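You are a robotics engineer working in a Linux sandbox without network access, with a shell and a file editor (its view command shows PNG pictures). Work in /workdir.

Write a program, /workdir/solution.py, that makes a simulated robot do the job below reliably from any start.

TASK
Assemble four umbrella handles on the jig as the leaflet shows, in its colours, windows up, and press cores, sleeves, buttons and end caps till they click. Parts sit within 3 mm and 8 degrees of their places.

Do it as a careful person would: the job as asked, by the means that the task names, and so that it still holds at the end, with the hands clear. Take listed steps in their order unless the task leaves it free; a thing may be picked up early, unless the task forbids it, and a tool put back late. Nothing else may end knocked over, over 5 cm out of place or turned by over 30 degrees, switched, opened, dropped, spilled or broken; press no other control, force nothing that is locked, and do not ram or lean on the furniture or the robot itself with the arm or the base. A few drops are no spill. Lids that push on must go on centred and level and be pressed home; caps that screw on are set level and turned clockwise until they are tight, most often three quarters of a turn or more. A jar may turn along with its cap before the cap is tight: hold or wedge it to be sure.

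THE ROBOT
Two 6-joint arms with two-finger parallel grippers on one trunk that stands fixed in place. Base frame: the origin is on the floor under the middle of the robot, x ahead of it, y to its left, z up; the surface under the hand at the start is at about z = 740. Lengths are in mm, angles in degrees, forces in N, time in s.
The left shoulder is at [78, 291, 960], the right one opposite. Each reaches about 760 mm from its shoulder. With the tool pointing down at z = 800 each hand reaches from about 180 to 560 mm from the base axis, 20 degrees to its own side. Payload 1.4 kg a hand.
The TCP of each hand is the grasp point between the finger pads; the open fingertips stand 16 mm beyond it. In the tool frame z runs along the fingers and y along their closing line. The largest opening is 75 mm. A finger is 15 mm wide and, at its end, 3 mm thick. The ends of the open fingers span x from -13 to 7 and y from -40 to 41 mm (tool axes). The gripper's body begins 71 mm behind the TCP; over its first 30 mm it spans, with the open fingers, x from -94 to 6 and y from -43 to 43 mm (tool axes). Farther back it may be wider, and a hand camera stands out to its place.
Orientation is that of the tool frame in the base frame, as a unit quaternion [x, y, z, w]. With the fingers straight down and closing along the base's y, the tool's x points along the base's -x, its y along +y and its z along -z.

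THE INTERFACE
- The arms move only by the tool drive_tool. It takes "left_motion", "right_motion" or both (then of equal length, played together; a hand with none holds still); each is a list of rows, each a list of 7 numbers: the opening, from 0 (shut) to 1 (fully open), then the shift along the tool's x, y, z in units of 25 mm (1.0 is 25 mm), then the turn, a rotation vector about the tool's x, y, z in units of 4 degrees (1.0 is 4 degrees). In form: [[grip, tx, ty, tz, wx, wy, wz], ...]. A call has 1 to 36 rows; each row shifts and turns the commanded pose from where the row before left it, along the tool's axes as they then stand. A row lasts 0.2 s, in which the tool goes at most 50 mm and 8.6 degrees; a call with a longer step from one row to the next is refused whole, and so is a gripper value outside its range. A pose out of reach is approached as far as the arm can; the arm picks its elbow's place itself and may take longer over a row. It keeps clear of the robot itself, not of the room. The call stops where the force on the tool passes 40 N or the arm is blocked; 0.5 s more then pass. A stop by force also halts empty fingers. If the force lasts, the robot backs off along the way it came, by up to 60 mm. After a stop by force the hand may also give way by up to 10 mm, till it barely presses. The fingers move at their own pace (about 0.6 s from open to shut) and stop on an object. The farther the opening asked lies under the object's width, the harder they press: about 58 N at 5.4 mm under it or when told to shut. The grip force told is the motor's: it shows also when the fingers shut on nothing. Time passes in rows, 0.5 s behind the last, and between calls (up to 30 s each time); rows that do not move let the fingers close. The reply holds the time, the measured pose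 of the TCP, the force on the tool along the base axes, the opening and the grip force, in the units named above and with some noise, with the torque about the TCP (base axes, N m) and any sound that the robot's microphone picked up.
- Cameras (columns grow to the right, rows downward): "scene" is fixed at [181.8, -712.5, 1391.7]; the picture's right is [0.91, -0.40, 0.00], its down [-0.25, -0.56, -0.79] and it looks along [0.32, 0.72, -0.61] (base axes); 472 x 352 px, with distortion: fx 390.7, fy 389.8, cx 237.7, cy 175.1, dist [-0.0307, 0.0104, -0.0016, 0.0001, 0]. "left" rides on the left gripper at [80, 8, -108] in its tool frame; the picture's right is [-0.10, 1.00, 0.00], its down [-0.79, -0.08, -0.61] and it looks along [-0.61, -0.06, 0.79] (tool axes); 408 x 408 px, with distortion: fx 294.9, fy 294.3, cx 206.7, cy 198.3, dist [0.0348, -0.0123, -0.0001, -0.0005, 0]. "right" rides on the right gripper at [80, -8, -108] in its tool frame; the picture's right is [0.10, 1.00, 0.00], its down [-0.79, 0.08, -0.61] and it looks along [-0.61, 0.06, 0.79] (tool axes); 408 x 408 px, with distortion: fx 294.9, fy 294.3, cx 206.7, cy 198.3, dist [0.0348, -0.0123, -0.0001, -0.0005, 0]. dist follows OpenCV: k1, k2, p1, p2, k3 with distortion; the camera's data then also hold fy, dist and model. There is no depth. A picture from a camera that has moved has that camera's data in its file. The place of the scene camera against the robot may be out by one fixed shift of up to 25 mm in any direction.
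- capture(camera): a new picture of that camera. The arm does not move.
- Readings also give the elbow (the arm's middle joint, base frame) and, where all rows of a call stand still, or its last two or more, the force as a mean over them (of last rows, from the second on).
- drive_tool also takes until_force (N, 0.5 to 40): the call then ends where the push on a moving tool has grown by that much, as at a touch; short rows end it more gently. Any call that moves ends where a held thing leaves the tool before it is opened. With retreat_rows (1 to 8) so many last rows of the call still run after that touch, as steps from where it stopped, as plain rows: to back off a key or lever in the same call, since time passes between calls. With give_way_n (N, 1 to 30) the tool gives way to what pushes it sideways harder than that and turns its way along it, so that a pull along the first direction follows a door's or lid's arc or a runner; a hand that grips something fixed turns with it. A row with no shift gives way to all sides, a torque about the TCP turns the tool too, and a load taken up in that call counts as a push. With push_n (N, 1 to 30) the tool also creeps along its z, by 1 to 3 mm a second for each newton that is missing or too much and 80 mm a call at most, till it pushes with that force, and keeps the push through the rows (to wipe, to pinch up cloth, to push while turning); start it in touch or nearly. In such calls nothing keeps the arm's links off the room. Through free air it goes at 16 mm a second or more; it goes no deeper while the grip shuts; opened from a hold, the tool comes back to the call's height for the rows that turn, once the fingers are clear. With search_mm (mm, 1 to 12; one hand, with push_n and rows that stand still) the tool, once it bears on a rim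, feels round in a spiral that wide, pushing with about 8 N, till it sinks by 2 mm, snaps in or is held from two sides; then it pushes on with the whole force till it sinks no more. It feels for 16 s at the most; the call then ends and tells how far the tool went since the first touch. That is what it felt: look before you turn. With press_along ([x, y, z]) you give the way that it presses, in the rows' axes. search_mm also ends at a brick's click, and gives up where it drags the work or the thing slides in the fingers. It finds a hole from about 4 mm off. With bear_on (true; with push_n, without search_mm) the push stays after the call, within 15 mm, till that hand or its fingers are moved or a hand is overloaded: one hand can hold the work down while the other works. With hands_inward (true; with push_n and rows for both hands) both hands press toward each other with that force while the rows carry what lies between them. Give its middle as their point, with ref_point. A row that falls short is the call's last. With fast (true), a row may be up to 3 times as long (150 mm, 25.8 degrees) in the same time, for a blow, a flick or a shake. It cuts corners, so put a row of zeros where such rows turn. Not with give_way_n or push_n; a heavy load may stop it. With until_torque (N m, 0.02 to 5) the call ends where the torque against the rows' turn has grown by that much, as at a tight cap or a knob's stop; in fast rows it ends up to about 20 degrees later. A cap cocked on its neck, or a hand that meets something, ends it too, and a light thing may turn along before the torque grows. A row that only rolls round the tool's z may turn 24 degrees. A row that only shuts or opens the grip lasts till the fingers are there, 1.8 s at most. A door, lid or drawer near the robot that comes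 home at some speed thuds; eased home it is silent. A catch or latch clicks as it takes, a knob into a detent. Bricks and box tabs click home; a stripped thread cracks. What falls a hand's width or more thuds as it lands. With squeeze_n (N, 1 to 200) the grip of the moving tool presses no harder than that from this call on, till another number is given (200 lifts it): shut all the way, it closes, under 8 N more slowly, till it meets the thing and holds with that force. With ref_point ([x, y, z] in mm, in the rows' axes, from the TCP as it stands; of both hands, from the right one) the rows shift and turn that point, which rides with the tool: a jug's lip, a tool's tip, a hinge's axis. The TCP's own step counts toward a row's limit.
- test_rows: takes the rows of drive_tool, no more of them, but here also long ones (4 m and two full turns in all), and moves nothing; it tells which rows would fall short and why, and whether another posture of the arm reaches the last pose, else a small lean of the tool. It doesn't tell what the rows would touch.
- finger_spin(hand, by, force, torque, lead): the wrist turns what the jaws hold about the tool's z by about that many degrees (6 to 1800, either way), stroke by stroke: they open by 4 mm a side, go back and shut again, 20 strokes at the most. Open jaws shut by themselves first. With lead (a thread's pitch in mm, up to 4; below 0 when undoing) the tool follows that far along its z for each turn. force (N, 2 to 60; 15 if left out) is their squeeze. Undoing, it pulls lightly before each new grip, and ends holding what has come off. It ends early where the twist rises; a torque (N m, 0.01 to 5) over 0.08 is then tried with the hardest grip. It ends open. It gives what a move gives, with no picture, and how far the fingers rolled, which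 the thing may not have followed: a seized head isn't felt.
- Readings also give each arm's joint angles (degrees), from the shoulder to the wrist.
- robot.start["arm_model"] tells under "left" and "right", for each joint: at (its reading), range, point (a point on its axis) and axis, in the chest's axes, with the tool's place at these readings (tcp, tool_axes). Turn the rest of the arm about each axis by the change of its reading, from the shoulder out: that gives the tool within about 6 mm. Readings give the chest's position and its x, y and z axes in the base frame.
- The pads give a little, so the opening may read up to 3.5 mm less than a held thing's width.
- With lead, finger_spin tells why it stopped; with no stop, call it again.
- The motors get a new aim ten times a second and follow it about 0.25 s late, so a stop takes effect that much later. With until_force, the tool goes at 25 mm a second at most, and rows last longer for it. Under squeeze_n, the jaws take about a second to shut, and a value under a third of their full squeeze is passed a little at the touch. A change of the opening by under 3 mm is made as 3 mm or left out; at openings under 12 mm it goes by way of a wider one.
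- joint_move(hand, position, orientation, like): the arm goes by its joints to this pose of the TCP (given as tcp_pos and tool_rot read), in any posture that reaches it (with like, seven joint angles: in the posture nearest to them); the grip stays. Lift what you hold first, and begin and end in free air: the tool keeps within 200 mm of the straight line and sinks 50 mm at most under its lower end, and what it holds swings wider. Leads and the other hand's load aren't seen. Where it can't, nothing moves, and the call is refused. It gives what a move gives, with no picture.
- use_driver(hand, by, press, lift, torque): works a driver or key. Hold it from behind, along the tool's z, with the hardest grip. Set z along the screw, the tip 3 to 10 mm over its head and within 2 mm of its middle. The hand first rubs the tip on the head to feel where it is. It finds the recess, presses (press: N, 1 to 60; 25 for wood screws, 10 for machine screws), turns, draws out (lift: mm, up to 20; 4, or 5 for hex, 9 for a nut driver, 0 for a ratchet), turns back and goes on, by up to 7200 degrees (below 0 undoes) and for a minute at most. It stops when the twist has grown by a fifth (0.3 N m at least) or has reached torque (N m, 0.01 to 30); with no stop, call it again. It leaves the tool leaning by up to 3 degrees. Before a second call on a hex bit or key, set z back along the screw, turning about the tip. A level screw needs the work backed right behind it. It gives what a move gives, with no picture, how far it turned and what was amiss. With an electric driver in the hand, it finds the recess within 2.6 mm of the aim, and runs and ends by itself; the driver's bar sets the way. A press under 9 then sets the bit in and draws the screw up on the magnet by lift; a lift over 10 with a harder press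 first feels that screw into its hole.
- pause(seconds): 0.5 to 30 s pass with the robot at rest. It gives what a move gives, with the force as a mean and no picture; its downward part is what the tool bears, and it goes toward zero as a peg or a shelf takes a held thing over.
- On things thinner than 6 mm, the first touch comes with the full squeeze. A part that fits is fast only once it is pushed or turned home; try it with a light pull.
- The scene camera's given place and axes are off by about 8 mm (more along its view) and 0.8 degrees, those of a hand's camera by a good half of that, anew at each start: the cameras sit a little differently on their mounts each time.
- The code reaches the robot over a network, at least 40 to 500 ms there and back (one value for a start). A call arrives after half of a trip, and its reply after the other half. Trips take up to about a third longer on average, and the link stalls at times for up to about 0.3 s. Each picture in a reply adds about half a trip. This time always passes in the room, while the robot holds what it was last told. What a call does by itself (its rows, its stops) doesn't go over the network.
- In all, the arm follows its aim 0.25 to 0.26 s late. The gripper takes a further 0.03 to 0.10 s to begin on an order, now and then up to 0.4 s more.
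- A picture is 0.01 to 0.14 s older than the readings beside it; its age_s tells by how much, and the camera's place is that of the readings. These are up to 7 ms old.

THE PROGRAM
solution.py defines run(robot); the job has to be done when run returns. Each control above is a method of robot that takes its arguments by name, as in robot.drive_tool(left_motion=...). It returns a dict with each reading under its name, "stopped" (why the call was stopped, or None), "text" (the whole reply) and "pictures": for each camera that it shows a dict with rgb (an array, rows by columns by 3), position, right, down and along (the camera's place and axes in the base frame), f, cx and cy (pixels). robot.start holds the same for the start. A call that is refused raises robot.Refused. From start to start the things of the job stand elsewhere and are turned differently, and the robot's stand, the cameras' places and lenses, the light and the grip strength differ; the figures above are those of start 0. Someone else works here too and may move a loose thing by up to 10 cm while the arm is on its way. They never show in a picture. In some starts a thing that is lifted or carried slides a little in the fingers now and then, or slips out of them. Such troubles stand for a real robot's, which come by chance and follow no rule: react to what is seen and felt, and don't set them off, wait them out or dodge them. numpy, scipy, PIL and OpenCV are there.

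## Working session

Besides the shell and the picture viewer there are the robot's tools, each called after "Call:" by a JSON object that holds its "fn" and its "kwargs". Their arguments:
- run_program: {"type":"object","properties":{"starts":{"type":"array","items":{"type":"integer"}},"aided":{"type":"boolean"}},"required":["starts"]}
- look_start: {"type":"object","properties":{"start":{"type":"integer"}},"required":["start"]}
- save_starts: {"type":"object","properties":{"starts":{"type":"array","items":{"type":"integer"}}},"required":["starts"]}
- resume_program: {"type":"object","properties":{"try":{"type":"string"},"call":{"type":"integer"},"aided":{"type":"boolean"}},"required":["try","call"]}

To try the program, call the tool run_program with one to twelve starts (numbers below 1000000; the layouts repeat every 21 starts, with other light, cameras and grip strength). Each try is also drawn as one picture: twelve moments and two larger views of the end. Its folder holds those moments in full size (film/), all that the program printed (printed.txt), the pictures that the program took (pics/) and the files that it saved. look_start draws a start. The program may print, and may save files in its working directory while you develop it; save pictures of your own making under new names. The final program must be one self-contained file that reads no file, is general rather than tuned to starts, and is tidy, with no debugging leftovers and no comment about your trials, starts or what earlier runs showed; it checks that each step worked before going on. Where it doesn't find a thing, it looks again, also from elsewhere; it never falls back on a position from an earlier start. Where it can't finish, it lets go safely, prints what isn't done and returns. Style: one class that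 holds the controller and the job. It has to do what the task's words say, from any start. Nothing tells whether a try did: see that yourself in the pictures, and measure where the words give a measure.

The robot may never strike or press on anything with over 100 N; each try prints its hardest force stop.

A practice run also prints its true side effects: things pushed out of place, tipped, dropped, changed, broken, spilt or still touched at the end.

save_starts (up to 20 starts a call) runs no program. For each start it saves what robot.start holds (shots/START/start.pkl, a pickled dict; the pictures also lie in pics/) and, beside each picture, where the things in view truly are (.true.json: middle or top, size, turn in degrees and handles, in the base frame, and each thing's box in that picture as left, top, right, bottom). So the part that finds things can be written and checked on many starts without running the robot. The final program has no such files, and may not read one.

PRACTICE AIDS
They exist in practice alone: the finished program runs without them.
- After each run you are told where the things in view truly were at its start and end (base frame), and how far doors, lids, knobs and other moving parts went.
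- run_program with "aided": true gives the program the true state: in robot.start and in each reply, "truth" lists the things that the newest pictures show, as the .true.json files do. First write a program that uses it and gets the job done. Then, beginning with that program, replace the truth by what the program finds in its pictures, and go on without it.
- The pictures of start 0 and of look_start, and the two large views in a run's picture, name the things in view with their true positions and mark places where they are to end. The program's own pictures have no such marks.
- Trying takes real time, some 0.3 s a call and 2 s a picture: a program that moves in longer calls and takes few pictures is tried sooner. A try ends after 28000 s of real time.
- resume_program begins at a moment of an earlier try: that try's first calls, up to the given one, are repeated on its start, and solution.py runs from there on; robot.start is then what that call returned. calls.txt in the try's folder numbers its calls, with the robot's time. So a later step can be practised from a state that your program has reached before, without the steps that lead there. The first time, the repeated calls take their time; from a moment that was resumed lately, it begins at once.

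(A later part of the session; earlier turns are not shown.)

```bash
cd /workdir; cat src/e_move.py
```

```text
    # ------------------------------------------------------------------------------ moving and pushing

    def links(self, hand):
        """The angles of an arm's links."""
        arm = self.arms[hand]
        return arm.joints - flex(arm.command - arm.joints)

    def strain(self, hand, joints, force):
        """How far the commands have to lead the joints for the tool to push with a force, or with each of some."""
        pose, jacobian = forward(hand, joints + self.errors[self.arms[hand].span][OFFSET])
        return np.degrees(np.degrees(force @ pose[:3, :3] @ jacobian[:3]) / 1000 / STIFFNESS)

    def friction(self, hand, way=0.):
        """How far the joints trail their commands as they turn one way (1) or the other (-1), or are at ease (0)."""
        arm = self.arms[hand]
        pose, jacobian = forward(hand, arm.joints)
        levers = -np.degrees(pose[2, :3] @ jacobian[:3])
        size = FRICTION + LEVER_FRICTION * levers + BEND_FRICTION * arm.joints + arm.drag[1]
        return LAG_AT_EASE[hand] + arm.drag[0] + way * size

    def note_lag(self, hand, way, excess):
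        """Learns from the joints that have just turned and trailed by so much more than foreseen."""
        arm, excess = self.arms[hand], np.clip(excess, -.5, .5) * way
        arm.drag = np.clip(arm.drag + [.22 * excess * way, .1 * excess], [[-.6], [-.3]], [[.6], [.3]])

    def steer(self, hand, goals, pace):
        """Takes the links through joint angles: each command leads by the friction of the way its joint goes."""
        now, commands, way = self.links(hand), [], np.zeros(6)
        low, easy, high = self.friction(hand, np.array([[-1], [0], [1]]))
        lead = np.clip(self.arms[hand].command - now, low, high)
        for goal in goals:
            way = np.sign(goal - now) * (np.abs(goal - now) > .04)
            lag = easy + way * (high - easy) * (1 if pace < .5 else .6)
            fresh = np.where(way, lag + flex(lag), lead)
            if pace < .5 and np.abs(fresh - lead).max() > .4:
                commands.append((now + .85 * fresh + .15 * lead, 1.))
            now, lead = np.where(way, goal, now), fresh
            commands.append((now + lead, pace))
        if self.drive({hand: commands}, 1):
            raise RuntimeError('the arm met something on its way')
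        if FEELING < pace < .5:
            self.note_lag(hand, way, now - self.links(hand))

    def step(self, hand, steps):
        """Turns some links by a little."""
        arm, start, way = self.arms[hand], self.links(hand), np.sign(steps)
        lag = self.friction(hand, way) - way * EASE
        lag += .18 * np.clip(start + steps + flex(lag) - arm.joints, -1, 1)
        lag = np.where(way, lag, np.clip(arm.command - arm.joints, *self.friction(hand, np.array([[-.55], [.55]]))))
        command = start + steps + flex(lag) + lag
        if self.drive({hand: [(command + way * KICK, 1.), (command, 1.)]}):
            raise RuntimeError('the arm met something on its way')
        self.note_lag(hand, way, start + steps - self.links(hand))

    def route(self, hand, poses, step):
        """The joint angles along straight lines from where the tool is through these poses."""
        points = [self.tool(hand)]
        for goal in poses:
            start = points[-1]
            way = untwist(inv(start) @ goal)
            count = int(max(norm(way[:3]), 3 * norm(way[3:])) / step + .99)
            points += [start @ twist(way * (i + 1) / count) for i in range(count)]
        goals, room = self.angles(hand, np.array(points[1:] or points))
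        if room.min() < -8:
            raise RuntimeError('a pose is out of reach')
        return goals

    def move(self, hand, poses, pace=1.):
        """Moves the tool along straight lines."""
        self.steer(hand, self.route(hand, poses, 45 * pace), pace)

    def lowest(self, hand, pose):
        """The height of the lowest point of a hand and what it holds, at a tool pose."""
        arm = self.arms[hand]
        load = [apply(arm.grip, solid) for solid in arm.held.kind.shape.solids] if arm.held else []
        return apply(pose, np.vstack([hand_points(arm.gap)] + load))[:, 2].min()

    def above(self, hand, pose):
        """The pose raised over everything on the table, and drawn in as far as the arm's reach asks."""
        pose = shift(z=max(0, SAFE_HEIGHT - self.lowest(hand, pose))) @ pose
        inward = unit((base_of(hand) - pose)[:3, 3] * (1, 1, 0))
        poses = np.array([shift(*inward * length) @ pose for length in range(0, 61, 5)])
        return poses[np.argmax(np.minimum(self.angles(hand, poses)[1], 0))]

    def travel(self, hand, goal):
        """Goes to a pose over the top of everything on the table, and well round the shoulder."""
        up, over = self.above(hand, self.tool(hand)), self.above(hand, goal)
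        radials = [(pose @ (0, 0, -108, 1) - base_of(hand)[:, 3])[:3] * (1, 1, 0) for pose in (up, over)]
        first, last = (shift(*unit(radial) * max(0, 222 - norm(radial))) @ pose
                       for radial, pose in zip(radials, (up, over)))
        poses, ends = [up, first], self.angles(hand, np.array([first, last]))[0]
        self.arms[hand].drag[0] /= 2
        if self.arms[hand].adrift:
            self.move(hand, poses, .5)
            poses = []
            with suppress(self.robot.Refused):
                self.take_command(hand, ends[0])
        count = int(np.abs(ends[1] - ends[0]).max() / 7) + 1
        for part in np.arange(1, count) / count:
            pose = first @ inv(forward(hand, ends[0])[0]) @ forward(hand, ends[0] + part * (ends[1] - ends[0]))[0]
            pose[2, 3] = up[2, 3] + part * (over[2, 3] - up[2, 3])
            poses.append(self.above(hand, pose))
        self.move(hand, poses + [last, over, goal])

    def lift_clear(self, hand):
        """Raises a hand over everything on the table; if the robot's body is in its way, outward or by its joints."""
        pose = self.above(hand, self.tool(hand))
        for goal in (pose, shift(*25 * unit((pose - base_of(hand))[:3, 3] * (1, 1, 0)) + (0, 0, 10)) @ pose):
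            with suppress(RuntimeError):
                return self.move(hand, [goal], .4)
        return self.take_command(hand, inverse(hand, around(hand, *PARKED))[0])

    def park(self, hand):
        if norm((self.tool(hand) - around(hand, *PARKED))[:3, 3]) > 40:
            self.travel(hand, around(hand, *PARKED))

    def make_room(self, hand):
        """Parks the other hand."""
        self.park(HANDS[hand == 'left'])

    def settle(self, hand, goal, tolerance, point=np.eye(4), tries=6):
        """Brings a frame that rides with the tool to a goal, unless it is held up; gives the miss in tolerances.

        Each step turns only the joints that help more than they scatter.
        """
        arm, tolerance = self.arms[hand], np.array(tolerance, float)
        for attempt in range(tries + 1):
            miss = untwist(inv(self.tool(hand) @ point) @ goal) / tolerance
            if norm(miss) < 1 or attempt == tries or norm((miss * tolerance)[:3]) > 16:
                return norm(miss)
            jacobian = adjoint(inv(point)) @ forward(hand, arm.joints)[1] / tolerance[:, None]
            options = []
            for chosen in np.array(list(product((0, 1), repeat=6))[1:]):
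                slopes = jacobian * chosen
                steps = np.linalg.solve(slopes.T @ slopes + .05 * np.eye(6), slopes.T @ miss) * chosen
                options.append((norm(miss - slopes @ steps) ** 2 + .4 * norm(slopes * SCATTER) ** 2, steps))
            self.step(hand, min(options, key=lambda option: option[0])[1])

    def strongest(self, hand, joints, axes, slant):
        """The greatest push along the first of three axes, if it may slant by so much to spare the wrist."""
        angles = np.radians(np.arange(0, 360, 15))
        ways = np.c_[np.ones(len(angles)), slant * np.sin(angles), slant * np.cos(angles)] @ axes
        forces = ways * MOST_LAG / np.abs(self.strain(hand, joints, ways)).max(1, keepdims=True)
        force = forces[np.argmax(forces @ axes[0])]
        return force * min(1, MOST_FORCE / norm(force))

    def neutral(self, hand):
        """The command that holds the arm where it is, with no push."""
        return self.links(hand) + self.friction(hand)

    def nudge(self, hand, axes, along, across):
        """Pushes lightly along the first of three axes while a side force goes round, so that an edge slips in."""
        joints = self.arms[hand].joints
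        pose, jacobian = forward(hand, joints)
        steps = np.linalg.solve(jacobian, np.r_[axes[0] @ pose[:3, :3], 0, 0, 0])
        command = self.links(hand) + self.friction(hand, np.clip(steps / .05, -.8, .8) * (STIFFNESS > 50))
        angles = np.radians(np.arange(0, 361, 45))
        forces = [(along, across * np.sin(angle), across * np.cos(angle)) for angle in angles] + [(along, 0, 0)]
        self.drive({hand: [(command + self.strain(hand, joints, force @ axes), .5) for force in forces]})

    def press(self, hand, axes):
        """Pushes ever harder along the first of three axes till the part clicks; tells whether it did.

        At the wrist's limit the push slants, and the big joints are rocked to free them of their friction.
        """
        joints, start, command, clicks = self.arms[hand].joints, self.tool(hand), self.neutral(hand), self.clicks
        straight, *slanted = (self.strongest(hand, joints, axes, slant) for slant in (0, .15, .3, .45))
        rocks = np.vstack([np.zeros(6), np.kron(np.eye(6)[:3], [[1], [-1]]) * FRICTION * 2, np.zeros(6)])
        sizes = np.r_[4, np.arange(10, norm(straight) - 1, 4)]
        steps = [(straight * size / norm(straight), rocks[:1]) for size in sizes]
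        for force, leads in steps + [(force, rocks) for force in [straight] + slanted]:
            stop = self.drive({hand: [(command + self.strain(hand, joints, force) + lead, .6) for lead in leads]})
            if stop or self.clicks > clicks or norm(self.tool(hand)[:3, 3] - start[:3, 3]) > 16:
                break
        self.drive({hand: [(self.neutral(hand), 1.)]})
        return self.clicks > clicks

    def set_fingers(self, hand, opening):
        """Opens or shuts the fingers; gives the gap that they stop at."""
        self.arms[hand].opening = opening
        self.drive({hand: []}, 1)
        return self.arms[hand].gap
```

```bash
cd /workdir; sed -n 560,640p runs/072_start1051/out.txt | cut -c1-220; echo; sed -n 680,712p runs/072_start1061/out.txt | cut -c1-220
```

```text
   locate[769] button True [ 0.16  0.24 -0.35 -1.12  0.22  0.1 ]  | true white button (331 59 744) yaw 45.0 tilt 0
   jig[771] False [ 0.  0. -0. -0.  0. -0.]
   locate[771] button True [ 0.81  0.18 -0.67 -0.28 -0.09 -0.65]  | true white button (331 59 744) yaw 45.0 tilt 0
   floor 2.31
   settle 0.64 in 1 
   grip[776] gap 10.1 Q 0.64 [-0.25  0.08 -1.13  0.09  1.51 -0.25] 
  mount[776]
   grip[778] gap 10.1 Q 0.36 [-0.49 -0.13 -1.02  0.04  0.61  0.06] 
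   jig[778] True [ 0.86  0.45  0.75 -0.13 -0.09  0.06]
   grip[780] gap 10.1 Q 0.57 [-0.49 -0.72 -1.1  -0.04  0.49  0.2 ] 
   jig[780] True [-0.38 -0.88  0.3  -0.06  0.03 -0.09]
   slide 8.0 (-11.4 0.3) r[ 0.1 -0.2  0.3] -> 4.1 (-10.4 0.4) r[ 0.1 -0.3  0.3]
   touch 0.09
   slide 4.0 (-10.3 0.4) r[ 0.1 -0.3  0.3] -> 7.0 (-11.3 0.5) r[ 0.1 -0.2  0.2]
   grip[785] gap 10.1 Q 0.70 [ 0.04 -0.06  0.03  0.1   0.33 -0.02] 
   jig[785] True [ 0.79  0.72  0.08 -0.01 -0.07  0.13]
   settle 0.99 in 1 
   grip[787] gap 10.1 Q 0.79 [ 0.02 -0.09  0.03  0.05  0.27  0.01] 
   jig[787] True [-0.07  0.2  -0.21  0.01  0.03  0.01]
   settle 0.73 in 0 
   slide 6.6 (0.3 0.0) r[0.3 0.  0.1] -> 4.1 (1.4 -0.4) r[ 0.2 -0.3  0. ]
   nudge (2.2, 1.3) 3.9 (1.4 -0.8) r[ 0.3 -0.4  0. ]
   grip[791] gap 10.1 Q 0.71 [ 0.02 -0.08  0.03  0.09  0.24 -0.02] 
   jig[791] True [-0.38 -0.55 -1.39 -0.06  0.11 -0.05]
   settle 0.91 in 0 
   slide 6.7 (-0.6 0.4) r[ 0.4  0.2 -0.2] -> 3.4 (0.5 -1.5) r[-0.2 -0.1 -0.4]
   nudge (2.2, 1.3) 2.9 (-0.4 -2.0) r[-0.4  0.1 -0.5]
   grip[795] gap 10.1 Q 0.82 [ 0.04 -0.1   0.04  0.04  0.31  0.03] 
   jig[795] True [-0.1   0.19  0.07  0.06  0.02 -0.02]
   settle 2.00 in 4 
   slide 6.5 (-2.0 0.4) r[0.4 0.2 0. ] -> 3.2 (0.5 0.4) r[ 0.2 -0.4  0.1]
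   nudge (2.2, 1.3) 2.8 (-0.8 -0.7) r[ 0.  -0.1  0.1]
   grip[803] gap 10.1 Q 0.67 [ 0.06  0.01  0.02  0.03  0.35 -0.17] 
   jig[803] True [ 0.07  0.27 -0.14  0.01  0.03  0.05]
   settle 1.13 in 4 
   slide 6.5 (-0.8 0.7) r[ 0.2 -0.1 -0.1] -> 2.7 (0.3 -0.0) r[ 0.1 -0.2 -0.2]
   nudge (2.2, 1.3) 2.9 (0.3 -0.9) r[ 0.1 -0.2 -0.3]
   grip[811] gap 10.1 Q 0.76 [ 0.03 -0.09  0.03  0.05  0.28  0.05] 
   jig[811] True [ 0.05 -0.11  0.01 -0.02  0.   -0.02]
   settle 0.96 in 4 
   slide 6.9 (-2.0 1.2) r[0.4 0.  0.4] -> 3.1 (-0.0 0.5) r[ 0.2 -0.5  0.4]
   nudge (2.2, 1.3) 2.9 (-0.9 -0.2) r[ 0.2 -0.3  0.4]
   grip[819] gap 10.1 Q 0.68 [ 0.11  0.02  0.07  0.08  0.14 -0.24] 
   jig[819] True [-0.01 -0.2   0.01 -0.04  0.01 -0.  ]
   settle 1.34 in 4 
   slide 6.2 (-1.3 1.5) r[ 0.5  0.1 -0.4] -> 2.7 (-0.2 0.2) r[ 0.2 -0.1 -0.3]
   nudge (2.2, 1.3) 2.9 (-0.8 0.4) r[ 0.2 -0.  -0.4]
   grip[827] gap 10.1 Q 0.66 [ 0.09  0.02  0.04  0.04  0.34 -0.2 ] 
   jig[827] True [-0.07  0.03 -0.35  0.02  0.03 -0.01]
   settle 0.68 in 4 
   slide 5.5 (-1.1 2.1) r[0.2 0.2 0.1] -> 3.8 (0.7 1.0) r[ 0.2 -0.3  0.1]
   nudge (2.2, 1.3) 2.4 (0.4 -0.3) r[-0.  -0.3  0.1]
  entered[833] [0.25 1.25]
   jig[837] True [ 0.49 -0.38  0.08 -0.02 -0.1  -0.04]
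   settle 0.39 in 1 
   poke [ 1.54 -0.9   0.99]  | true white button (495 161 803) yaw 0.0 tilt 6 at [494.39 159.74 808.16]
   nudge (4, 2) 
   [855] REPLY heard: snap | stopped in row 8 (left hand): the force on the tool passed its limit at 88 N (the readings are from after the stop); the commanded pose is now the measured one
  press[856] True of 42.0 [-14.46 -49.04 -60.24]
   settle 0.75 in 3 
   nudge (2, 0) 
  BUTTON[836] True 1
  MOUNTED button 1 clicks 10
== button 2  call 868 t 1342 cpu 43 MB 309
   jig[872] False [ 0. -0. -0. -0. -0.  0.]
   jig[874] False [-0.  0.  0.  0. -0. -0.]
  inspect[868+6] black button (439 439 744) yaw -120 tilt 0 s0.61 -> (439 442 743) yaw -118 tilt 3 s0.90 | true black button (440 443 744) yaw -119.0 tilt 0
  pick[874] left cost 0.2 w 11.2 open 25.2 [ -1.3   0.   17.3   0.  -15.    0. ] tool [ 10. -11.  61.]
   jig[876] False [-0. -0.  0.  0.  0. -0.]
   locate[876] button True [ 1.   -0.06  0.5  -0.69  1.81 -1.58]  | true black button (440 443 744) yaw -119.0 tilt 0
   jig[878] False [ 0.  0.  0.  0. -0. -0.]
   locate[878] button True [-0.23 -0.26 -0.21 -1.21  1.22  0.22]  | true black button (440 443 744) yaw -119.0 tilt 0
   jig[880] False [-0.  0.  0. -0.  0. -0.]
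   locate[880] button True [-0.29 -0.06 -0.1  -0.65  0.71 -0.06]  | true black button (440 443 744) yaw -119.0 tilt 0
   floor 1.09
   settle 0.47 in 2 
   grip[886] gap 10.1 Q 0.80 [-0.28 -0.02 -0.98 -0.2   0.47 -0.01] 
  mount[886]
   grip[888] gap 10.1 Q 0.69 [-0.33 -0.06 -0.97 -0.2   0.79  0.02] 
   jig[888] True [ 1.3   0.24  0.62  0.06 -0.25  0.1 ]
   grip[890] gap 10.1 Q 0.62 [-0.15 -0.08 -1.08 -0.18  0.67  0.03] 

   grip[965] gap 10.2 Q 0.71 [ 0.11 -0.09  0.83  0.03  0.4   0.11] 
   jig[965] True [ 0.01 -0.05  0.33  0.02  0.03 -0.03]
   grip[967] gap 10.2 Q 0.74 [ 0.31 -0.13  0.5   0.08 -0.08  0.11] 
   jig[967] True [-0.31  0.41 -0.99 -0.07  0.05  0.07]
   slide 6.0 (-12.4 -0.4) r[0.6 0.1 0. ] -> 6.2 (-12.2 -0.1) r[ 0.5 -0.   0.4]
   touch 2.24
   slide 4.3 (-10.7 -0.1) r[ 0.5 -0.   0.4] -> 9.7 (-10.4 -0.4) r[0.5 0.2 0.4]
   grip[972] gap 10.2 Q 0.45 [ 0.18 -0.05  0.24  0.01  0.22  0.12] 
   jig[972] True [ 0.34 -0.44  0.29 -0.02  0.01 -0.06]
   settle 0.42 in 3 
   grip[976] gap 10.2 Q 0.60 [ 0.18 -0.03  0.24  0.06  0.11  0.07] 
   jig[976] True [ 0.37 -0.42 -0.01 -0.03  0.   -0.02]
   settle 0.55 in 0 
   slide 5.7 (-0.1 0.2) r[-0.1 -0.1 -0. ] -> 2.7 (2.0 1.6) r[ 0.2 -0.5  0.1]
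   nudge (2.2, 1.3) 2.6 (1.6 3.3) r[ 0.2 -0.6  0.3]
  entered[978] [0. 0.]
   jig[982] True [-1.43  1.45 -0.59  0.    0.1   0.15]
   settle 1.00 in 2 
   poke [-0.83 -0.87  0.76]  | true yellow button (545 -49 805) yaw 1.0 tilt 166 at [543.8  -50.72 808.16]
   nudge (4, 2) 
   [997] REPLY stopped in row 1 (right hand): the force on the tool passed its limit at 62 N (the readings are from after the stop); the commanded pose is now the measured one
  press[998] False of 42.0 [-1.62 -1.43 -1.55]
   jig[1001] True [-0.66 -0.61 -1.91 -0.09  0.22 -0.03]
   settle 5.37 in 3 [-7.05  2.15 -2.77 -0.74 -1.43  0.99]
   poke [-0.87  0.99 -0.05]  | true yellow button (543 -50 803) yaw -4.0 tilt 180 at [543.82 -50.73 808.17]
   nudge (4, 3) 
   [1019] REPLY stopped in row 8 (right hand): the force on the tool passed its limit at 40 N (the readings are from after the stop); the commanded pose is now the measured one
  press[1020] False of 42.0 [ 2.23 -0.47 -0.33]
   jig[1023] True [ 0.37  0.06  0.06  0.02 -0.04  0.  ]
  FIND BUTTON (542 -50 804) yaw 1 tilt 3  | true yellow button (545 -49 803) yaw 0.0 tilt 180
  stage? yellow button (544 -51 803) yaw -0 tilt 180 s0.97 direct None
  pick[1023] right cost 10.1 w 16.3 open 30.3 [   0.     5.1  -14.1 -117.6 -117.6  -18.6] tool [ 14.  14. -89.]
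   jig[1027] True [ 0.36  1.04  0.23  0.05 -0.13  0.05]
```

```bash
cd /workdir; cat src/h_handle.py
```

```text
    # ------------------------------------------------------------------------------ taking and putting down

    def blockers(self, view, skip=None):
        """The planes of the held part and of the loose things near the camera, in its frame."""
        arm, planes = self.arms[view.hand], [np.zeros((0, 20, 4))]
        for thing in self.loose():
            pose = inv(arm.camera) @ arm.grip if thing is arm.held else inv(view.pose) @ thing.pose
            if thing is not skip and norm(pose[:3, 3]) < 260:
                planes.append(thing.kind.shape.planes @ inv(pose))
        return np.vstack(planes)

    def glance(self, hand):
        """A new picture, placed by the jig if that is in it."""
        view = self.look(hand)
        self.sight_jig(view, self.blockers(view))
        return view

    def locate(self, thing, view):
        """Corrects a thing's pose by a view, unless it is hidden or sunk in a handle; tells whether the view agrees."""
        guess, doubt = inv(view.pose) @ thing.pose, thing.doubt + spread(.7, .3)
        blockers = self.surroundings(thing).planes @ shift(z=2.5) @ view.pose
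        seen, unhidden = (len(visible(view, guess, thing.kind.shape, planes)[0]) for planes in (blockers, None))
        if seen < max(12, .55 * unhidden) or in_handle(thing):
            return True
        reach = min(30, 2.5 * np.sqrt(np.trace(doubt[:3, :3])) * view.lens['f'] / guess[2, 3])
        sharp = sharpen(view, *thing.kind.contrast)
        result = measure(sharp, thing.kind, thing.pose, doubt, blockers=blockers, reach=reach)
        if result.quality > .25:
            thing.pose, thing.doubt = result.place, result.doubt
        return result.quality > .25

    def feel_floor(self, thing, view):
        """Lowers the open fingers till they stand beside a flat part, which tells its height better than a picture."""
        self.move(view.hand, [shift(z=-13) @ self.tool(view.hand)], FEELING)
        rise = self.lowest(view.hand, self.tool(view.hand)) + thing.kind.rests[0][2, 3] - thing.pose[2, 3]
        sight = (thing.pose - view.pose)[:3, 3]
        if -5.5 < rise < 4:
            thing.pose = shift(*sight * rise / sight[2]) @ thing.pose

    def note_grip(self, hand, thing, grasp):
        """Works out how a part sits in the fingers that have just shut on it and squared it."""
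        arm = self.arms[hand]
        grip = inv(self.tool(hand)) @ thing.pose
        if thing.kind.round:
            axis = grip[:3, 0]
            correction = np.cross(axis, unit(axis * (1, 0, 1)))
            turns = np.diag([.7, 1., .7]) ** 2
        else:
            correction = np.cross(grip[:3, :3] @ grasp[:3, 1], (0, 1, 0))
            turns = np.diag([.8, 1.5, .8]) ** 2
        grip[:3, :3] = cv2.Rodrigues(correction)[0] @ grip[:3, :3]
        grip[1, 3] = inv(grasp)[1, 3]
        doubt, back = spread([1.2, .35, 1.2], 0), adjoint(frame(grip[:3, :3].T))
        doubt[3:, 3:] = turns
        arm.held, arm.grip, arm.grip_quality = thing, grip, .8
        arm.first_grip, arm.grip_doubt = grip, back @ doubt @ back.T

    def check_grip(self, view):
        """Corrects where the held part sits in the fingers."""
        arm = self.arms[view.hand]
        if arm.gap < 4:
            raise RuntimeError('the %s has slipped out of the fingers' % arm.held.kind.name)
        kind, guess, start = arm.held.kind, inv(arm.camera) @ arm.first_grip, inv(arm.camera) @ arm.grip
        sharp = sharpen(view, *kind.contrast)
        result = fit(sharp, kind.shape, guess, arm.grip_doubt, widths=(2.5, 2, 1.4, 1, 1), start=start)
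        if result.quality < .8 * arm.grip_quality:
            result = self.check_slide(arm, sharp, result)
        arm.grip, arm.grip_quality = arm.camera @ result.pose, (arm.grip_quality + result.quality) / 2
        if kind.keyed and arm.grip[2, 0] < .63:
            self.check_roll(arm, view)

    @staticmethod
    def check_slide(arm, view, result):
        """The fit of a held part as slid in the fingers, if that is clearly better than a given one.

        A small part's distance and tilt don't show in a picture, so it is only shifted across the line of sight.
        """
        kind, guess, back = arm.held.kind, inv(arm.camera) @ arm.first_grip, adjoint(frame(arm.grip[:3, :3].T))
        across = np.r_[np.cross(unit((arm.grip - arm.camera)[:3, 3]), (0, 3.5, 0)), 0, 0, 0]
        slack = spread([3.5, .7, 3.5], [2, 7, 2]) if kind.round else spread([.5, .1, .5], 1) + np.outer(across, across)
        doubt = back @ slack @ back.T + arm.grip_doubt / 4
        starts = [guess @ turn('y', tilt) for tilt in ((0, -8, 8) if kind.keyed else [0])]
        fits = [fit(view, kind.shape, guess, doubt, reach=16, widths=(4, 3, 2, 1.4, 1, 1), start=start)
                for start in starts]
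        slid = max(fits, key=lambda option: option.support)
        before, after = (coloured(view, option.pose, kind.patch, arm.held.colour) for option in (result, slid))
        boxes = [np.sort(project(view.lens, apply(option.pose, np.vstack(kind.shape.solids))), axis=0)[[0, -1]]
                 for option in (result, slid)]
        better = slid.quality > result.quality + .12 and slid.support > result.support and after > before - .02
        if not better or np.abs(boxes[1] - boxes[0]).max() < 2:
            return result
        arm.first_grip, arm.grip_doubt = arm.camera @ slid.pose, arm.grip_doubt + spread(.5, .5) * kind.round
        return slid

    @staticmethod
    def check_roll(arm, view):
        """Corrects the roll of a held core or sleeve if its slot or window clearly shows elsewhere than it should."""
        rolls = np.arange(-54, 55, 3)
        scores = mark_scores(sharpen(view, 8), arm.held.kind.shape, inv(arm.camera) @ arm.grip, rolls)
        if scores.max() > 1.2 * scores[np.abs(rolls) < 4].max(initial=0) + 3.3:
            roll = turn('x', rolls[np.argmax(scores)])
            arm.grip, arm.first_grip, arm.held.pose = arm.grip @ roll, arm.first_grip @ roll, arm.held.pose @ roll

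    def pick(self, thing, plan, exact):
        """Takes a part; for an exact grasp the fingers have to find it as wide as it should be."""
        hand, arm, back = plan.hand, self.arms[plan.hand], adjoint(inv(plan.symmetry))
        thing.pose, thing.doubt = plan.start, back @ thing.doubt @ back.T
        self.failures.append(plan.start @ plan.grasp)
        self.make_room(hand)
        (near, above), wide = self.raised(hand, plan.start @ plan.grasp, 22, 55), min(75, plan.width + 30)
        arm.opening = wide if self.crowding(hand, near[None], wide, self.surroundings(thing))[0] < .5 else plan.opening
        self.travel(hand, above)
        for height, opening, pace in ((26, arm.opening, .4), (4, plan.opening, .2)):
            if not self.locate(thing, self.glance(hand)):
                raise RuntimeError('the %s is not where it was seen' % thing.kind.name)
            arm.opening = opening
            self.move(hand, self.raised(hand, thing.pose @ plan.grasp, height), pace)
        view = self.glance(hand)
        self.locate(thing, view)
        if exact and thing.kind.name == 'button':
            self.feel_floor(thing, view)
        hover = np.clip(underside(thing) + 3 - self.lowest(hand, thing.pose @ plan.grasp), 0, 4)
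        if self.settle(hand, *self.raised(hand, thing.pose @ plan.grasp, hover), (1.2, 1, .8, 2.5, 2.5, 2.5)) > 7:
            raise RuntimeError('the fingers do not get round the ' + thing.kind.name)
        if hover > .7:
            self.move(hand, self.raised(hand, self.tool(hand), -hover), FEELING)
        gap = self.set_fingers(hand, 0)
        if gap < 4 or exact and not -3.5 < gap - plan.width < 1.2:
            self.set_fingers(hand, plan.opening)
            raise RuntimeError('the fingers missed the ' + thing.kind.name)
        self.note_grip(hand, thing, plan.grasp)
        self.move(hand, [shift(z=7) @ self.tool(hand), *self.raised(hand, self.tool(hand), 35)], .3)
        self.check_grip(self.look(hand))
        self.failures.pop()

    def let_go(self, hand):
        """Opens the fingers a little and lifts them off the part."""
        arm = self.arms[hand]
        thing, arm.held = arm.held, None
        thing.pose = self.tool(hand) @ arm.grip
        self.drive({hand: [(self.neutral(hand), 1.)]})
        self.set_fingers(hand, arm.gap + 9)
        arm.opening += 8 * thing.kind.round
        self.move(hand, self.raised(hand, self.tool(hand), 30), .3)

    def put_down(self, hand, targets, extra):
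        """Puts the held part down at the best of some poses, or else where it came from."""
        arm = self.arms[hand]
        scene, poses = self.surroundings(arm.held), np.vstack([targets, [arm.held.pose]]) @ inv(arm.grip)
        costs = np.r_[self.awkwardness(hand, poses[:-1]) + extra, 50]
        best = np.argsort(costs)[:15]
        crowding = np.minimum(self.crowding(hand, shift(z=1) @ poses[best], arm.gap + 9, scene), 15)
        goal = poses[best[np.argmin(costs[best] + crowding)]]
        self.travel(hand, shift(z=20) @ goal)
        self.move(hand, [shift(z=6) @ goal], .2)
        self.settle(hand, shift(z=5) @ goal, (3, 3, 3, 3, 3, 4), tries=2)
        self.move(hand, [shift(z=-4) @ goal], FEELING)
        thing = arm.held
        self.let_go(hand)
        if not thing.kind.round:
            thing.pose = settled(thing)

    def drag_out(self, thing, length):
        """Sets the shut fingertips on a low part that lies too near the jig's wall or handles, and drags it along x."""
        place, scene = thing.pose[:3, 3] + (1, 0, thing.pose[2, 3] - underside(thing) - 4), self.surroundings(thing)
        poses = np.array([tips_on(lean, place) for lean in LEANS])
        costs = np.array([self.awkwardness(hand, poses) + self.crowding(hand, poses, 0, scene) for hand in HANDS])
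        if np.isinf(costs.min()):
            raise RuntimeError('no hand can get at the ' + thing.kind.name)
        hand, pose = HANDS[costs.min(1).argmin()], poses[costs.min(0).argmin()]
        self.make_room(hand)
        self.arms[hand].opening = 0.
        above, near = self.raised(hand, pose, 55, 10)
        self.travel(hand, above)
        self.glance(hand)
        self.move(hand, [near], .2)
        self.settle(hand, near, (1.5, 1.5, 1.5, 3, 3, 3), tries=3)
        end = tips_on(turn('y', -10 * (length > 0)) @ pose, place + (length, 0, -12))
        self.move(hand, [pose, shift(z=-10) @ pose, end], FEELING)
        thing.pose, thing.score = shift(.75 * length) @ thing.pose, 0.
        self.move(hand, self.raised(hand, self.tool(hand), 20, 55), .3)

    # ------------------------------------------------------------------------------ fitting

    def sight(self, hand):
        """Measures the held part and the jig in one picture, and gives that."""
        view = self.look(hand)
        self.check_grip(view)
        self.sight_jig(view, self.blockers(view))
        if abs(self.arms[hand].grip[1, 2]) > .62:
            raise RuntimeError('the %s has rolled in the fingers' % self.arms[hand].held.kind.name)
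        return view

    def note_roll(self, view, slot):
        """Measures by its slot how a core is rolled on its peg, so that the other parts can follow it."""
        core = self.kinds['core']
        guess, doubt = inv(view.pose) @ self.seat(core, slot), spread(.15, [3, .2, .2])
        result = fit(sharpen(view, 4), core.shape.mark, guess, doubt, self.blockers(view), widths=(2.5, 1.6, 1, 1))
        if result.quality > .5:
            self.rolls[slot] = np.clip(self.rolls[slot] + .85 * untwist(inv(guess) @ result.pose)[3], -4.5, 4.5)

    def offset(self, hand, slot):
        """How far the held part's nose is before its place at the seat, and how far to each side."""
        arm = self.arms[hand]
        kind, nose = arm.held.kind, arm.held.kind.way * arm.held.kind.nose
        miss = apply(inv(self.seat(kind, slot)) @ self.tool(hand) @ arm.grip, nose) - nose
        return -miss @ kind.way, miss[kind.way == 0]

    def aim(self, hand, slot, back, aside=(0, 0)):
        """The tool's pose that has the held part so far before its seat."""
        arm, place = self.arms[hand], np.zeros(3)
        place[arm.held.kind.way == 0] = aside
        return self.seat(arm.held.kind, slot, back) @ shift(*place) @ inv(arm.grip)

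    def axes(self, kind):
        """The way a kind of part goes in, and the two directions across it."""
        return np.array([kind.way, *np.eye(3)[kind.way == 0]]) @ self.jig[:3, :3].T

    def slide(self, hand, slot, goal):
        """Moves the tool slowly toward a pose; gives how far before its seat the held part then is."""
        self.move(hand, [goal], FEELING)
        return self.offset(hand, slot)[0]

    def tap(self, hand, slot):
        """Moves the held part straight on till a little beyond where it meets its mate."""
        kind = self.arms[hand].held.kind
        length = self.offset(hand, slot)[0] - kind.entry + 5
        return self.slide(hand, slot, shift(*self.axes(kind)[0] * length) @ self.tool(hand))

    def note_touch(self, hand, excess):
        """The held part touched so much too soon, most likely as it is farther from the camera than it looks."""
        arm = self.arms[hand]
        sight, way = unit((arm.grip - arm.camera)[:3, 3]), self.axes(arm.held.kind)[0] @ self.tool(hand)[:3, :3]
        doubt = np.outer(sight, sight) + .27 * np.eye(3)
        gain = doubt @ way / (way @ doubt @ way + .09)
        arm.first_grip = arm.grip = shift(*np.clip(excess, -3, 3) * gain) @ arm.grip
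        arm.grip_doubt = spread(.15, .7)

    def enter(self, hand, slot, belief):
        """Feels the held part into its mate, each time where that is likeliest after the misses so far."""
        arm = self.arms[hand]
        kind = arm.held.kind

        def passes(aside):
            return 1 / (1 + (norm((ASIDES - aside[..., None, :]) / kind.play, axis=-1) / .9) ** 6)

        nose, rim, drift = shift(*kind.way * kind.nose), kind.entry, np.array([.6 * (kind.name == 'catch'), 0])
        for attempt in range(12):
            aside = ASIDES[np.argmax(passes(ASIDES) @ belief)]
            self.move(hand, [self.aim(hand, slot, rim + 3, aside - drift)], .15)
            for _ in range(1 + (attempt == 0)):
                self.sight(hand)
                goal = self.aim(hand, slot, rim + 2, aside - drift)
                self.settle(hand, goal @ arm.grip @ nose, kind.tolerance, arm.grip @ nose, 4)
            if norm(self.offset(hand, slot)[1] - aside) > 10:
                break
            left = self.tap(hand, slot)
            touched = self.offset(hand, slot)[1]
            if kind.round:
                rim = np.clip(left, rim, kind.entry + 2.5)
            inside = max(kind.inside, rim - (1.9 if kind.name == 'button' else 3.2))
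            if left > inside or kind.name == 'button':
                self.nudge(hand, self.axes(kind), 2.2, 1.3)
            if kind.round and inside < self.offset(hand, slot)[0] < rim - .8:
                self.nudge(hand, self.axes(kind), 4.5, 3)
            depth, place = self.offset(hand, slot)
            if depth < inside and (kind.round or norm(place) < 4.5):
                return aside
            drift = np.clip(drift + .35 * (touched - aside), -3, 3)
            belief *= np.prod(1 - .5 * passes(np.array([touched, place])), axis=0)
            if kind.name == 'button':
                rim = np.clip(depth, rim, kind.entry + 2)
            if kind.name == 'catch' and attempt == 0:
                self.note_touch(hand, .8 * (left - kind.entry))
        raise RuntimeError('the %s does not go in' % kind.name)

    def advance(self, hand, slot, aside):
        """Slides the held part on, a sleeve riding high over the catch; tells whether it got to its seat."""
        kind, left, stalls = self.arms[hand].held.kind, self.offset(hand, slot)[0], 0
        while left > kind.short + 2.5 and stalls < (5 if left > kind.short + 4 else 1):
            place = aside + np.array([.8 * (0, 0, 1, -1, 0)[stalls], kind.lift * (1 + .6 * stalls) * (left > 4)])
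            before, left = left, self.slide(hand, slot, self.aim(hand, slot, max(left - 8, kind.short - 2), place))
            if left > max(before - 2, kind.short + 2.5):
                self.nudge(hand, self.axes(kind), 2.5 + .5 * stalls, 1.5 + 1.5 * stalls)
                left = self.offset(hand, slot)[0]
            if left > max(before - 1.5, kind.short + 2.5):
                stalls += 1
                if kind.lift and left > 4:
                    left = min(left, self.slide(hand, slot, self.aim(hand, slot, left + 3, place + (0, 1))))
        return left < kind.short + (6 if kind.round else 4.3)

    def press_harder(self, hand):
        """Takes a sleeve anew, the fingers leaning more along it to spare the wrist, and presses again.

        A core or cap would fall off if it were let go before it has clicked.
        """
        arm = self.arms[hand]
        kind, pose = arm.held.kind, self.tool(hand) @ arm.grip
        lean = np.degrees(np.arcsin(self.tool(hand)[:3, 2] @ pose[:3, 0]))
        pitches = np.arange(lean + 6, 57, 3)
        if kind.name != 'sleeve' or not len(pitches):
            return False
        pivot = self.tool(hand) @ inv(PAD)
        tools = np.array([pivot @ turn('y', lean - pitch) @ PAD for pitch in pitches])
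        crowding = self.crowding(hand, tools, arm.gap + 12, self.surroundings(arm.held))
        costs = self.awkwardness(hand, tools) + crowding - pitches / 5
        if np.isinf(costs.min()):
            return False
        self.set_fingers(hand, arm.gap + 12)
        self.move(hand, [tools[np.argmin(costs)]], .2)
        self.settle(hand, tools[np.argmin(costs)], (1.5, 1, 1.5, 3, 3, 3), tries=3)
        self.set_fingers(hand, 0)
        arm.first_grip = arm.grip = inv(self.tool(hand)) @ pose
        arm.grip_quality = 0.
        return self.press(hand, self.axes(kind))

    def mount(self, hand, slot):
        """Puts the held part in its place and sees that it is home."""
        thing = self.arms[hand].held
        kind, thing.clicks = thing.kind, self.clicks
        if np.isinf(self.awkwardness(hand, self.aim(hand, slot, kind.short)[None])[0]):
            raise RuntimeError('the %s sits askew in the fingers' % kind.name)
        self.travel(hand, shift(z=12) @ self.aim(hand, slot, kind.clear))
        view = self.sight(hand)
        if kind.name == 'catch':
            self.note_roll(view, slot)
        if kind.round:
            self.move(hand, [self.aim(hand, slot, kind.clear)], .3)
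        self.move(hand, [self.aim(hand, slot, kind.entry + 9, (-12 * (kind.name == 'button'), 0))], .25)
        self.sight(hand)
        belief = (1 + ((ASIDES - kind.aside) ** 2).sum(1) / 2) ** -2.5
        if kind.name == 'button':
            self.move(hand, [self.aim(hand, slot, kind.entry + 3, (-12, 0))], .2)
            self.note_touch(hand, self.tap(hand, slot) - kind.entry)
            self.slide(hand, slot, shift(z=4) @ self.tool(hand))
        for _ in range(3):
            aside = self.enter(hand, slot, belief)
            if kind.name == 'button' or self.advance(hand, slot, aside):
                if not kind.round:
                    self.let_go(hand)
                    self.secure(hand, thing, slot)
                    return
                if self.clicks > thing.clicks or self.press(hand, self.axes(kind)) or self.press_harder(hand):
                    self.note_fitted(thing, slot)
                    self.let_go(hand)
                    return
        kind.tightness = 1.
        raise RuntimeError('the %s does not go home' % kind.name)

    def secure(self, hand, thing, slot):
        """Sees a catch or button home that was let go at its seat; tells whether it was there."""
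        return (self.check_catch if thing.kind.name == 'catch' else self.press_button)(hand, thing, slot)

    def revisit(self, thing, slot):
        """Comes back to a catch or button that was last known at its seat; if it isn't there, it has fallen."""
        grasps = thing.kind.fitting
        poses = self.seat(thing.kind, slot, thing.kind.short) @ grasps.poses
        _, hand, number = min((cost, hand, number) for hand in HANDS
                              for number, cost in enumerate(self.awkwardness(hand, poses) + grasps.costs))
        self.make_room(hand)
        self.arms[hand].opening = 40.
        self.travel(hand, shift(z=30) @ poses[number])
        if not self.secure(hand, thing, slot):
            thing.pose = fallen(thing.pose)

    def poke(self, hand, place):
        """Shuts the fingers and sets their tips on a place from above; gives how far above it they come to rest."""
        self.set_fingers(hand, 0)
        pose = tips_on(self.tool(hand), place)
        self.move(hand, [shift(z=5) @ pose], .25)
        self.settle(hand, shift(z=4) @ pose, (1.5, 1, 2, 4, 4, 6), tries=3)
        self.move(hand, [shift(z=-7 - (self.tool(hand) - pose)[2, 3]) @ self.tool(hand)], FEELING)
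        return (self.tool(hand) - pose)[2, 3]

    def square_up(self, hand, seat):
        """Pinches a button that has just been pressed, as that leaves it and its catch leaning in their play."""
        pitch = np.degrees(np.arcsin(self.tool(hand)[:3, 2] @ seat[:3, 0]))
        pose = seat @ pinch(turn('y', -pitch) @ DOWN, np.array([.5, 0, 0]))
        self.move(hand, [shift(z=5) @ self.tool(hand), shift(z=10) @ pose], .2)
        self.set_fingers(hand, 22)
        self.move(hand, [pose], .2)
        if self.settle(hand, pose, (1.2, .6, 1, 1.5, 3, 2), tries=3) < 3:
            self.set_fingers(hand, 0)
            self.nudge(hand, seat[:3, :3].T, 2, 0)
            self.drive({hand: [(self.neutral(hand), 1.)]})
            self.set_fingers(hand, 22)

    def find_button(self, hand, thing, slot):
        """The pose of a button that lies in its window or beside it on the sleeve, or None."""
        view, kind = self.glance(hand), thing.kind
        seat, work = inv(view.pose) @ self.seat(kind, slot), self.work.planes @ inv(self.jig) @ view.pose
        guesses = [shift(z=2) @ turn(axis, tilt) for axis, tilt in product('xy', (-17, 17))]
        guesses += [shift(z=-2.5) @ turn('z', yaw) @ rest for yaw, rest in product(range(0, 180, 45), kind.rests)]
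        sharp = sharpen(view, *kind.contrast)
        fits = [fit(sharp, kind.shape, seat @ pose, upright_doubt(pose, (4, 3, .8), 7), work, 16) for pose in guesses]
        for result in sorted(fits, key=lambda option: -option.quality * option.support ** .3):
            if result.quality > .45 and coloured(view, result.pose, kind.patch, thing.colour) > .45:
                return view.pose @ result.pose
        return None

    def press_button(self, hand, thing, slot):
        """Presses a button in its window with the fingertips till it clicks; tells whether it was on its handle.

        One that won't click is taken off.  Its faces look alike, so only this shows that it lies upside down.
        """
        seat, there = self.seat(thing.kind, slot), True
        for across in (2, 3):
            if there and self.clicks == thing.clicks:
                self.glance(hand)
                there = self.poke(hand, apply(self.seat(thing.kind, slot), (0, 0, 5.5))) > -3.5
                if there:
                    self.nudge(hand, self.axes(thing.kind), 4, across)
                    self.press(hand, self.axes(thing.kind))
                if self.clicks > thing.clicks:
                    self.square_up(hand, self.seat(thing.kind, slot))
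                self.move(hand, self.raised(hand, self.tool(hand), 30), .3)
                self.set_fingers(hand, 40)
        if self.clicks > thing.clicks:
            self.note_fitted(thing, slot)
            return True
        pose = self.find_button(hand, thing, slot)
        if there and (pose is None or norm((pose - seat)[:2, 3]) < 4.5):
            pose, thing.sides = seat @ turn('x', 180), 2
        if pose is None:
            return False
        thing.pose, thing.doubt = pose, spread(1.5, 3)
        return self.shift_aside(thing, slot)

    def check_catch(self, hand, thing, slot):
        """Looks whether a catch is in its slot; one that stands too high is tapped down, or else taken out."""
        for _ in range(3):
            view, seat = self.look(hand), self.seat(thing.kind, slot)
            self.sight_jig(view, thing.kind.shape.planes @ inv(inv(view.pose) @ seat))
            sharp, core = sharpen(view, *thing.kind.contrast), self.work.planes @ inv(self.jig) @ view.pose
            fits = [fit(sharp, thing.kind.shape, inv(view.pose) @ seat @ shift(z=height) @ turn('x', roll),
                        spread([.5, .7, 1.5], [5 if roll else 2, 2, 2]), core)
                    for height, roll in (*product((0, 3, 6, 9, 12), [0]), *product((7, 11), (-35, -18, 18, 35)))]
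            result = max(fits, key=lambda option: option.quality)
            if coloured(view, result.pose, thing.kind.patch[-1:], 'beige') < .25:
                return False
            thing.pose, thing.doubt = view.pose @ result.pose, spread(1.5, 3)
            height = (inv(seat) @ thing.pose)[2, 3]
            if height < 2.5:
                self.note_fitted(thing, slot)
                return True
            self.poke(hand, apply(seat, (0, 0, height + 12)))
            for above, pace in ((10, FEELING), (42, .3)):
                self.move(hand, [tips_on(self.tool(hand), apply(seat, (0, 0, above)))], pace)
            self.set_fingers(hand, 40)
        return self.shift_aside(thing, slot)

    def note_fitted(self, thing, slot):
        """Makes a part a piece of the work on the jig."""
        thing.slot, model = slot, plain(thing.kind.shape.solids) if thing.kind.name == 'catch' else thing.kind.shape
        self.work = combine([(np.eye(4), self.work), (inv(self.jig) @ self.seat(thing.kind, slot), model)])
```

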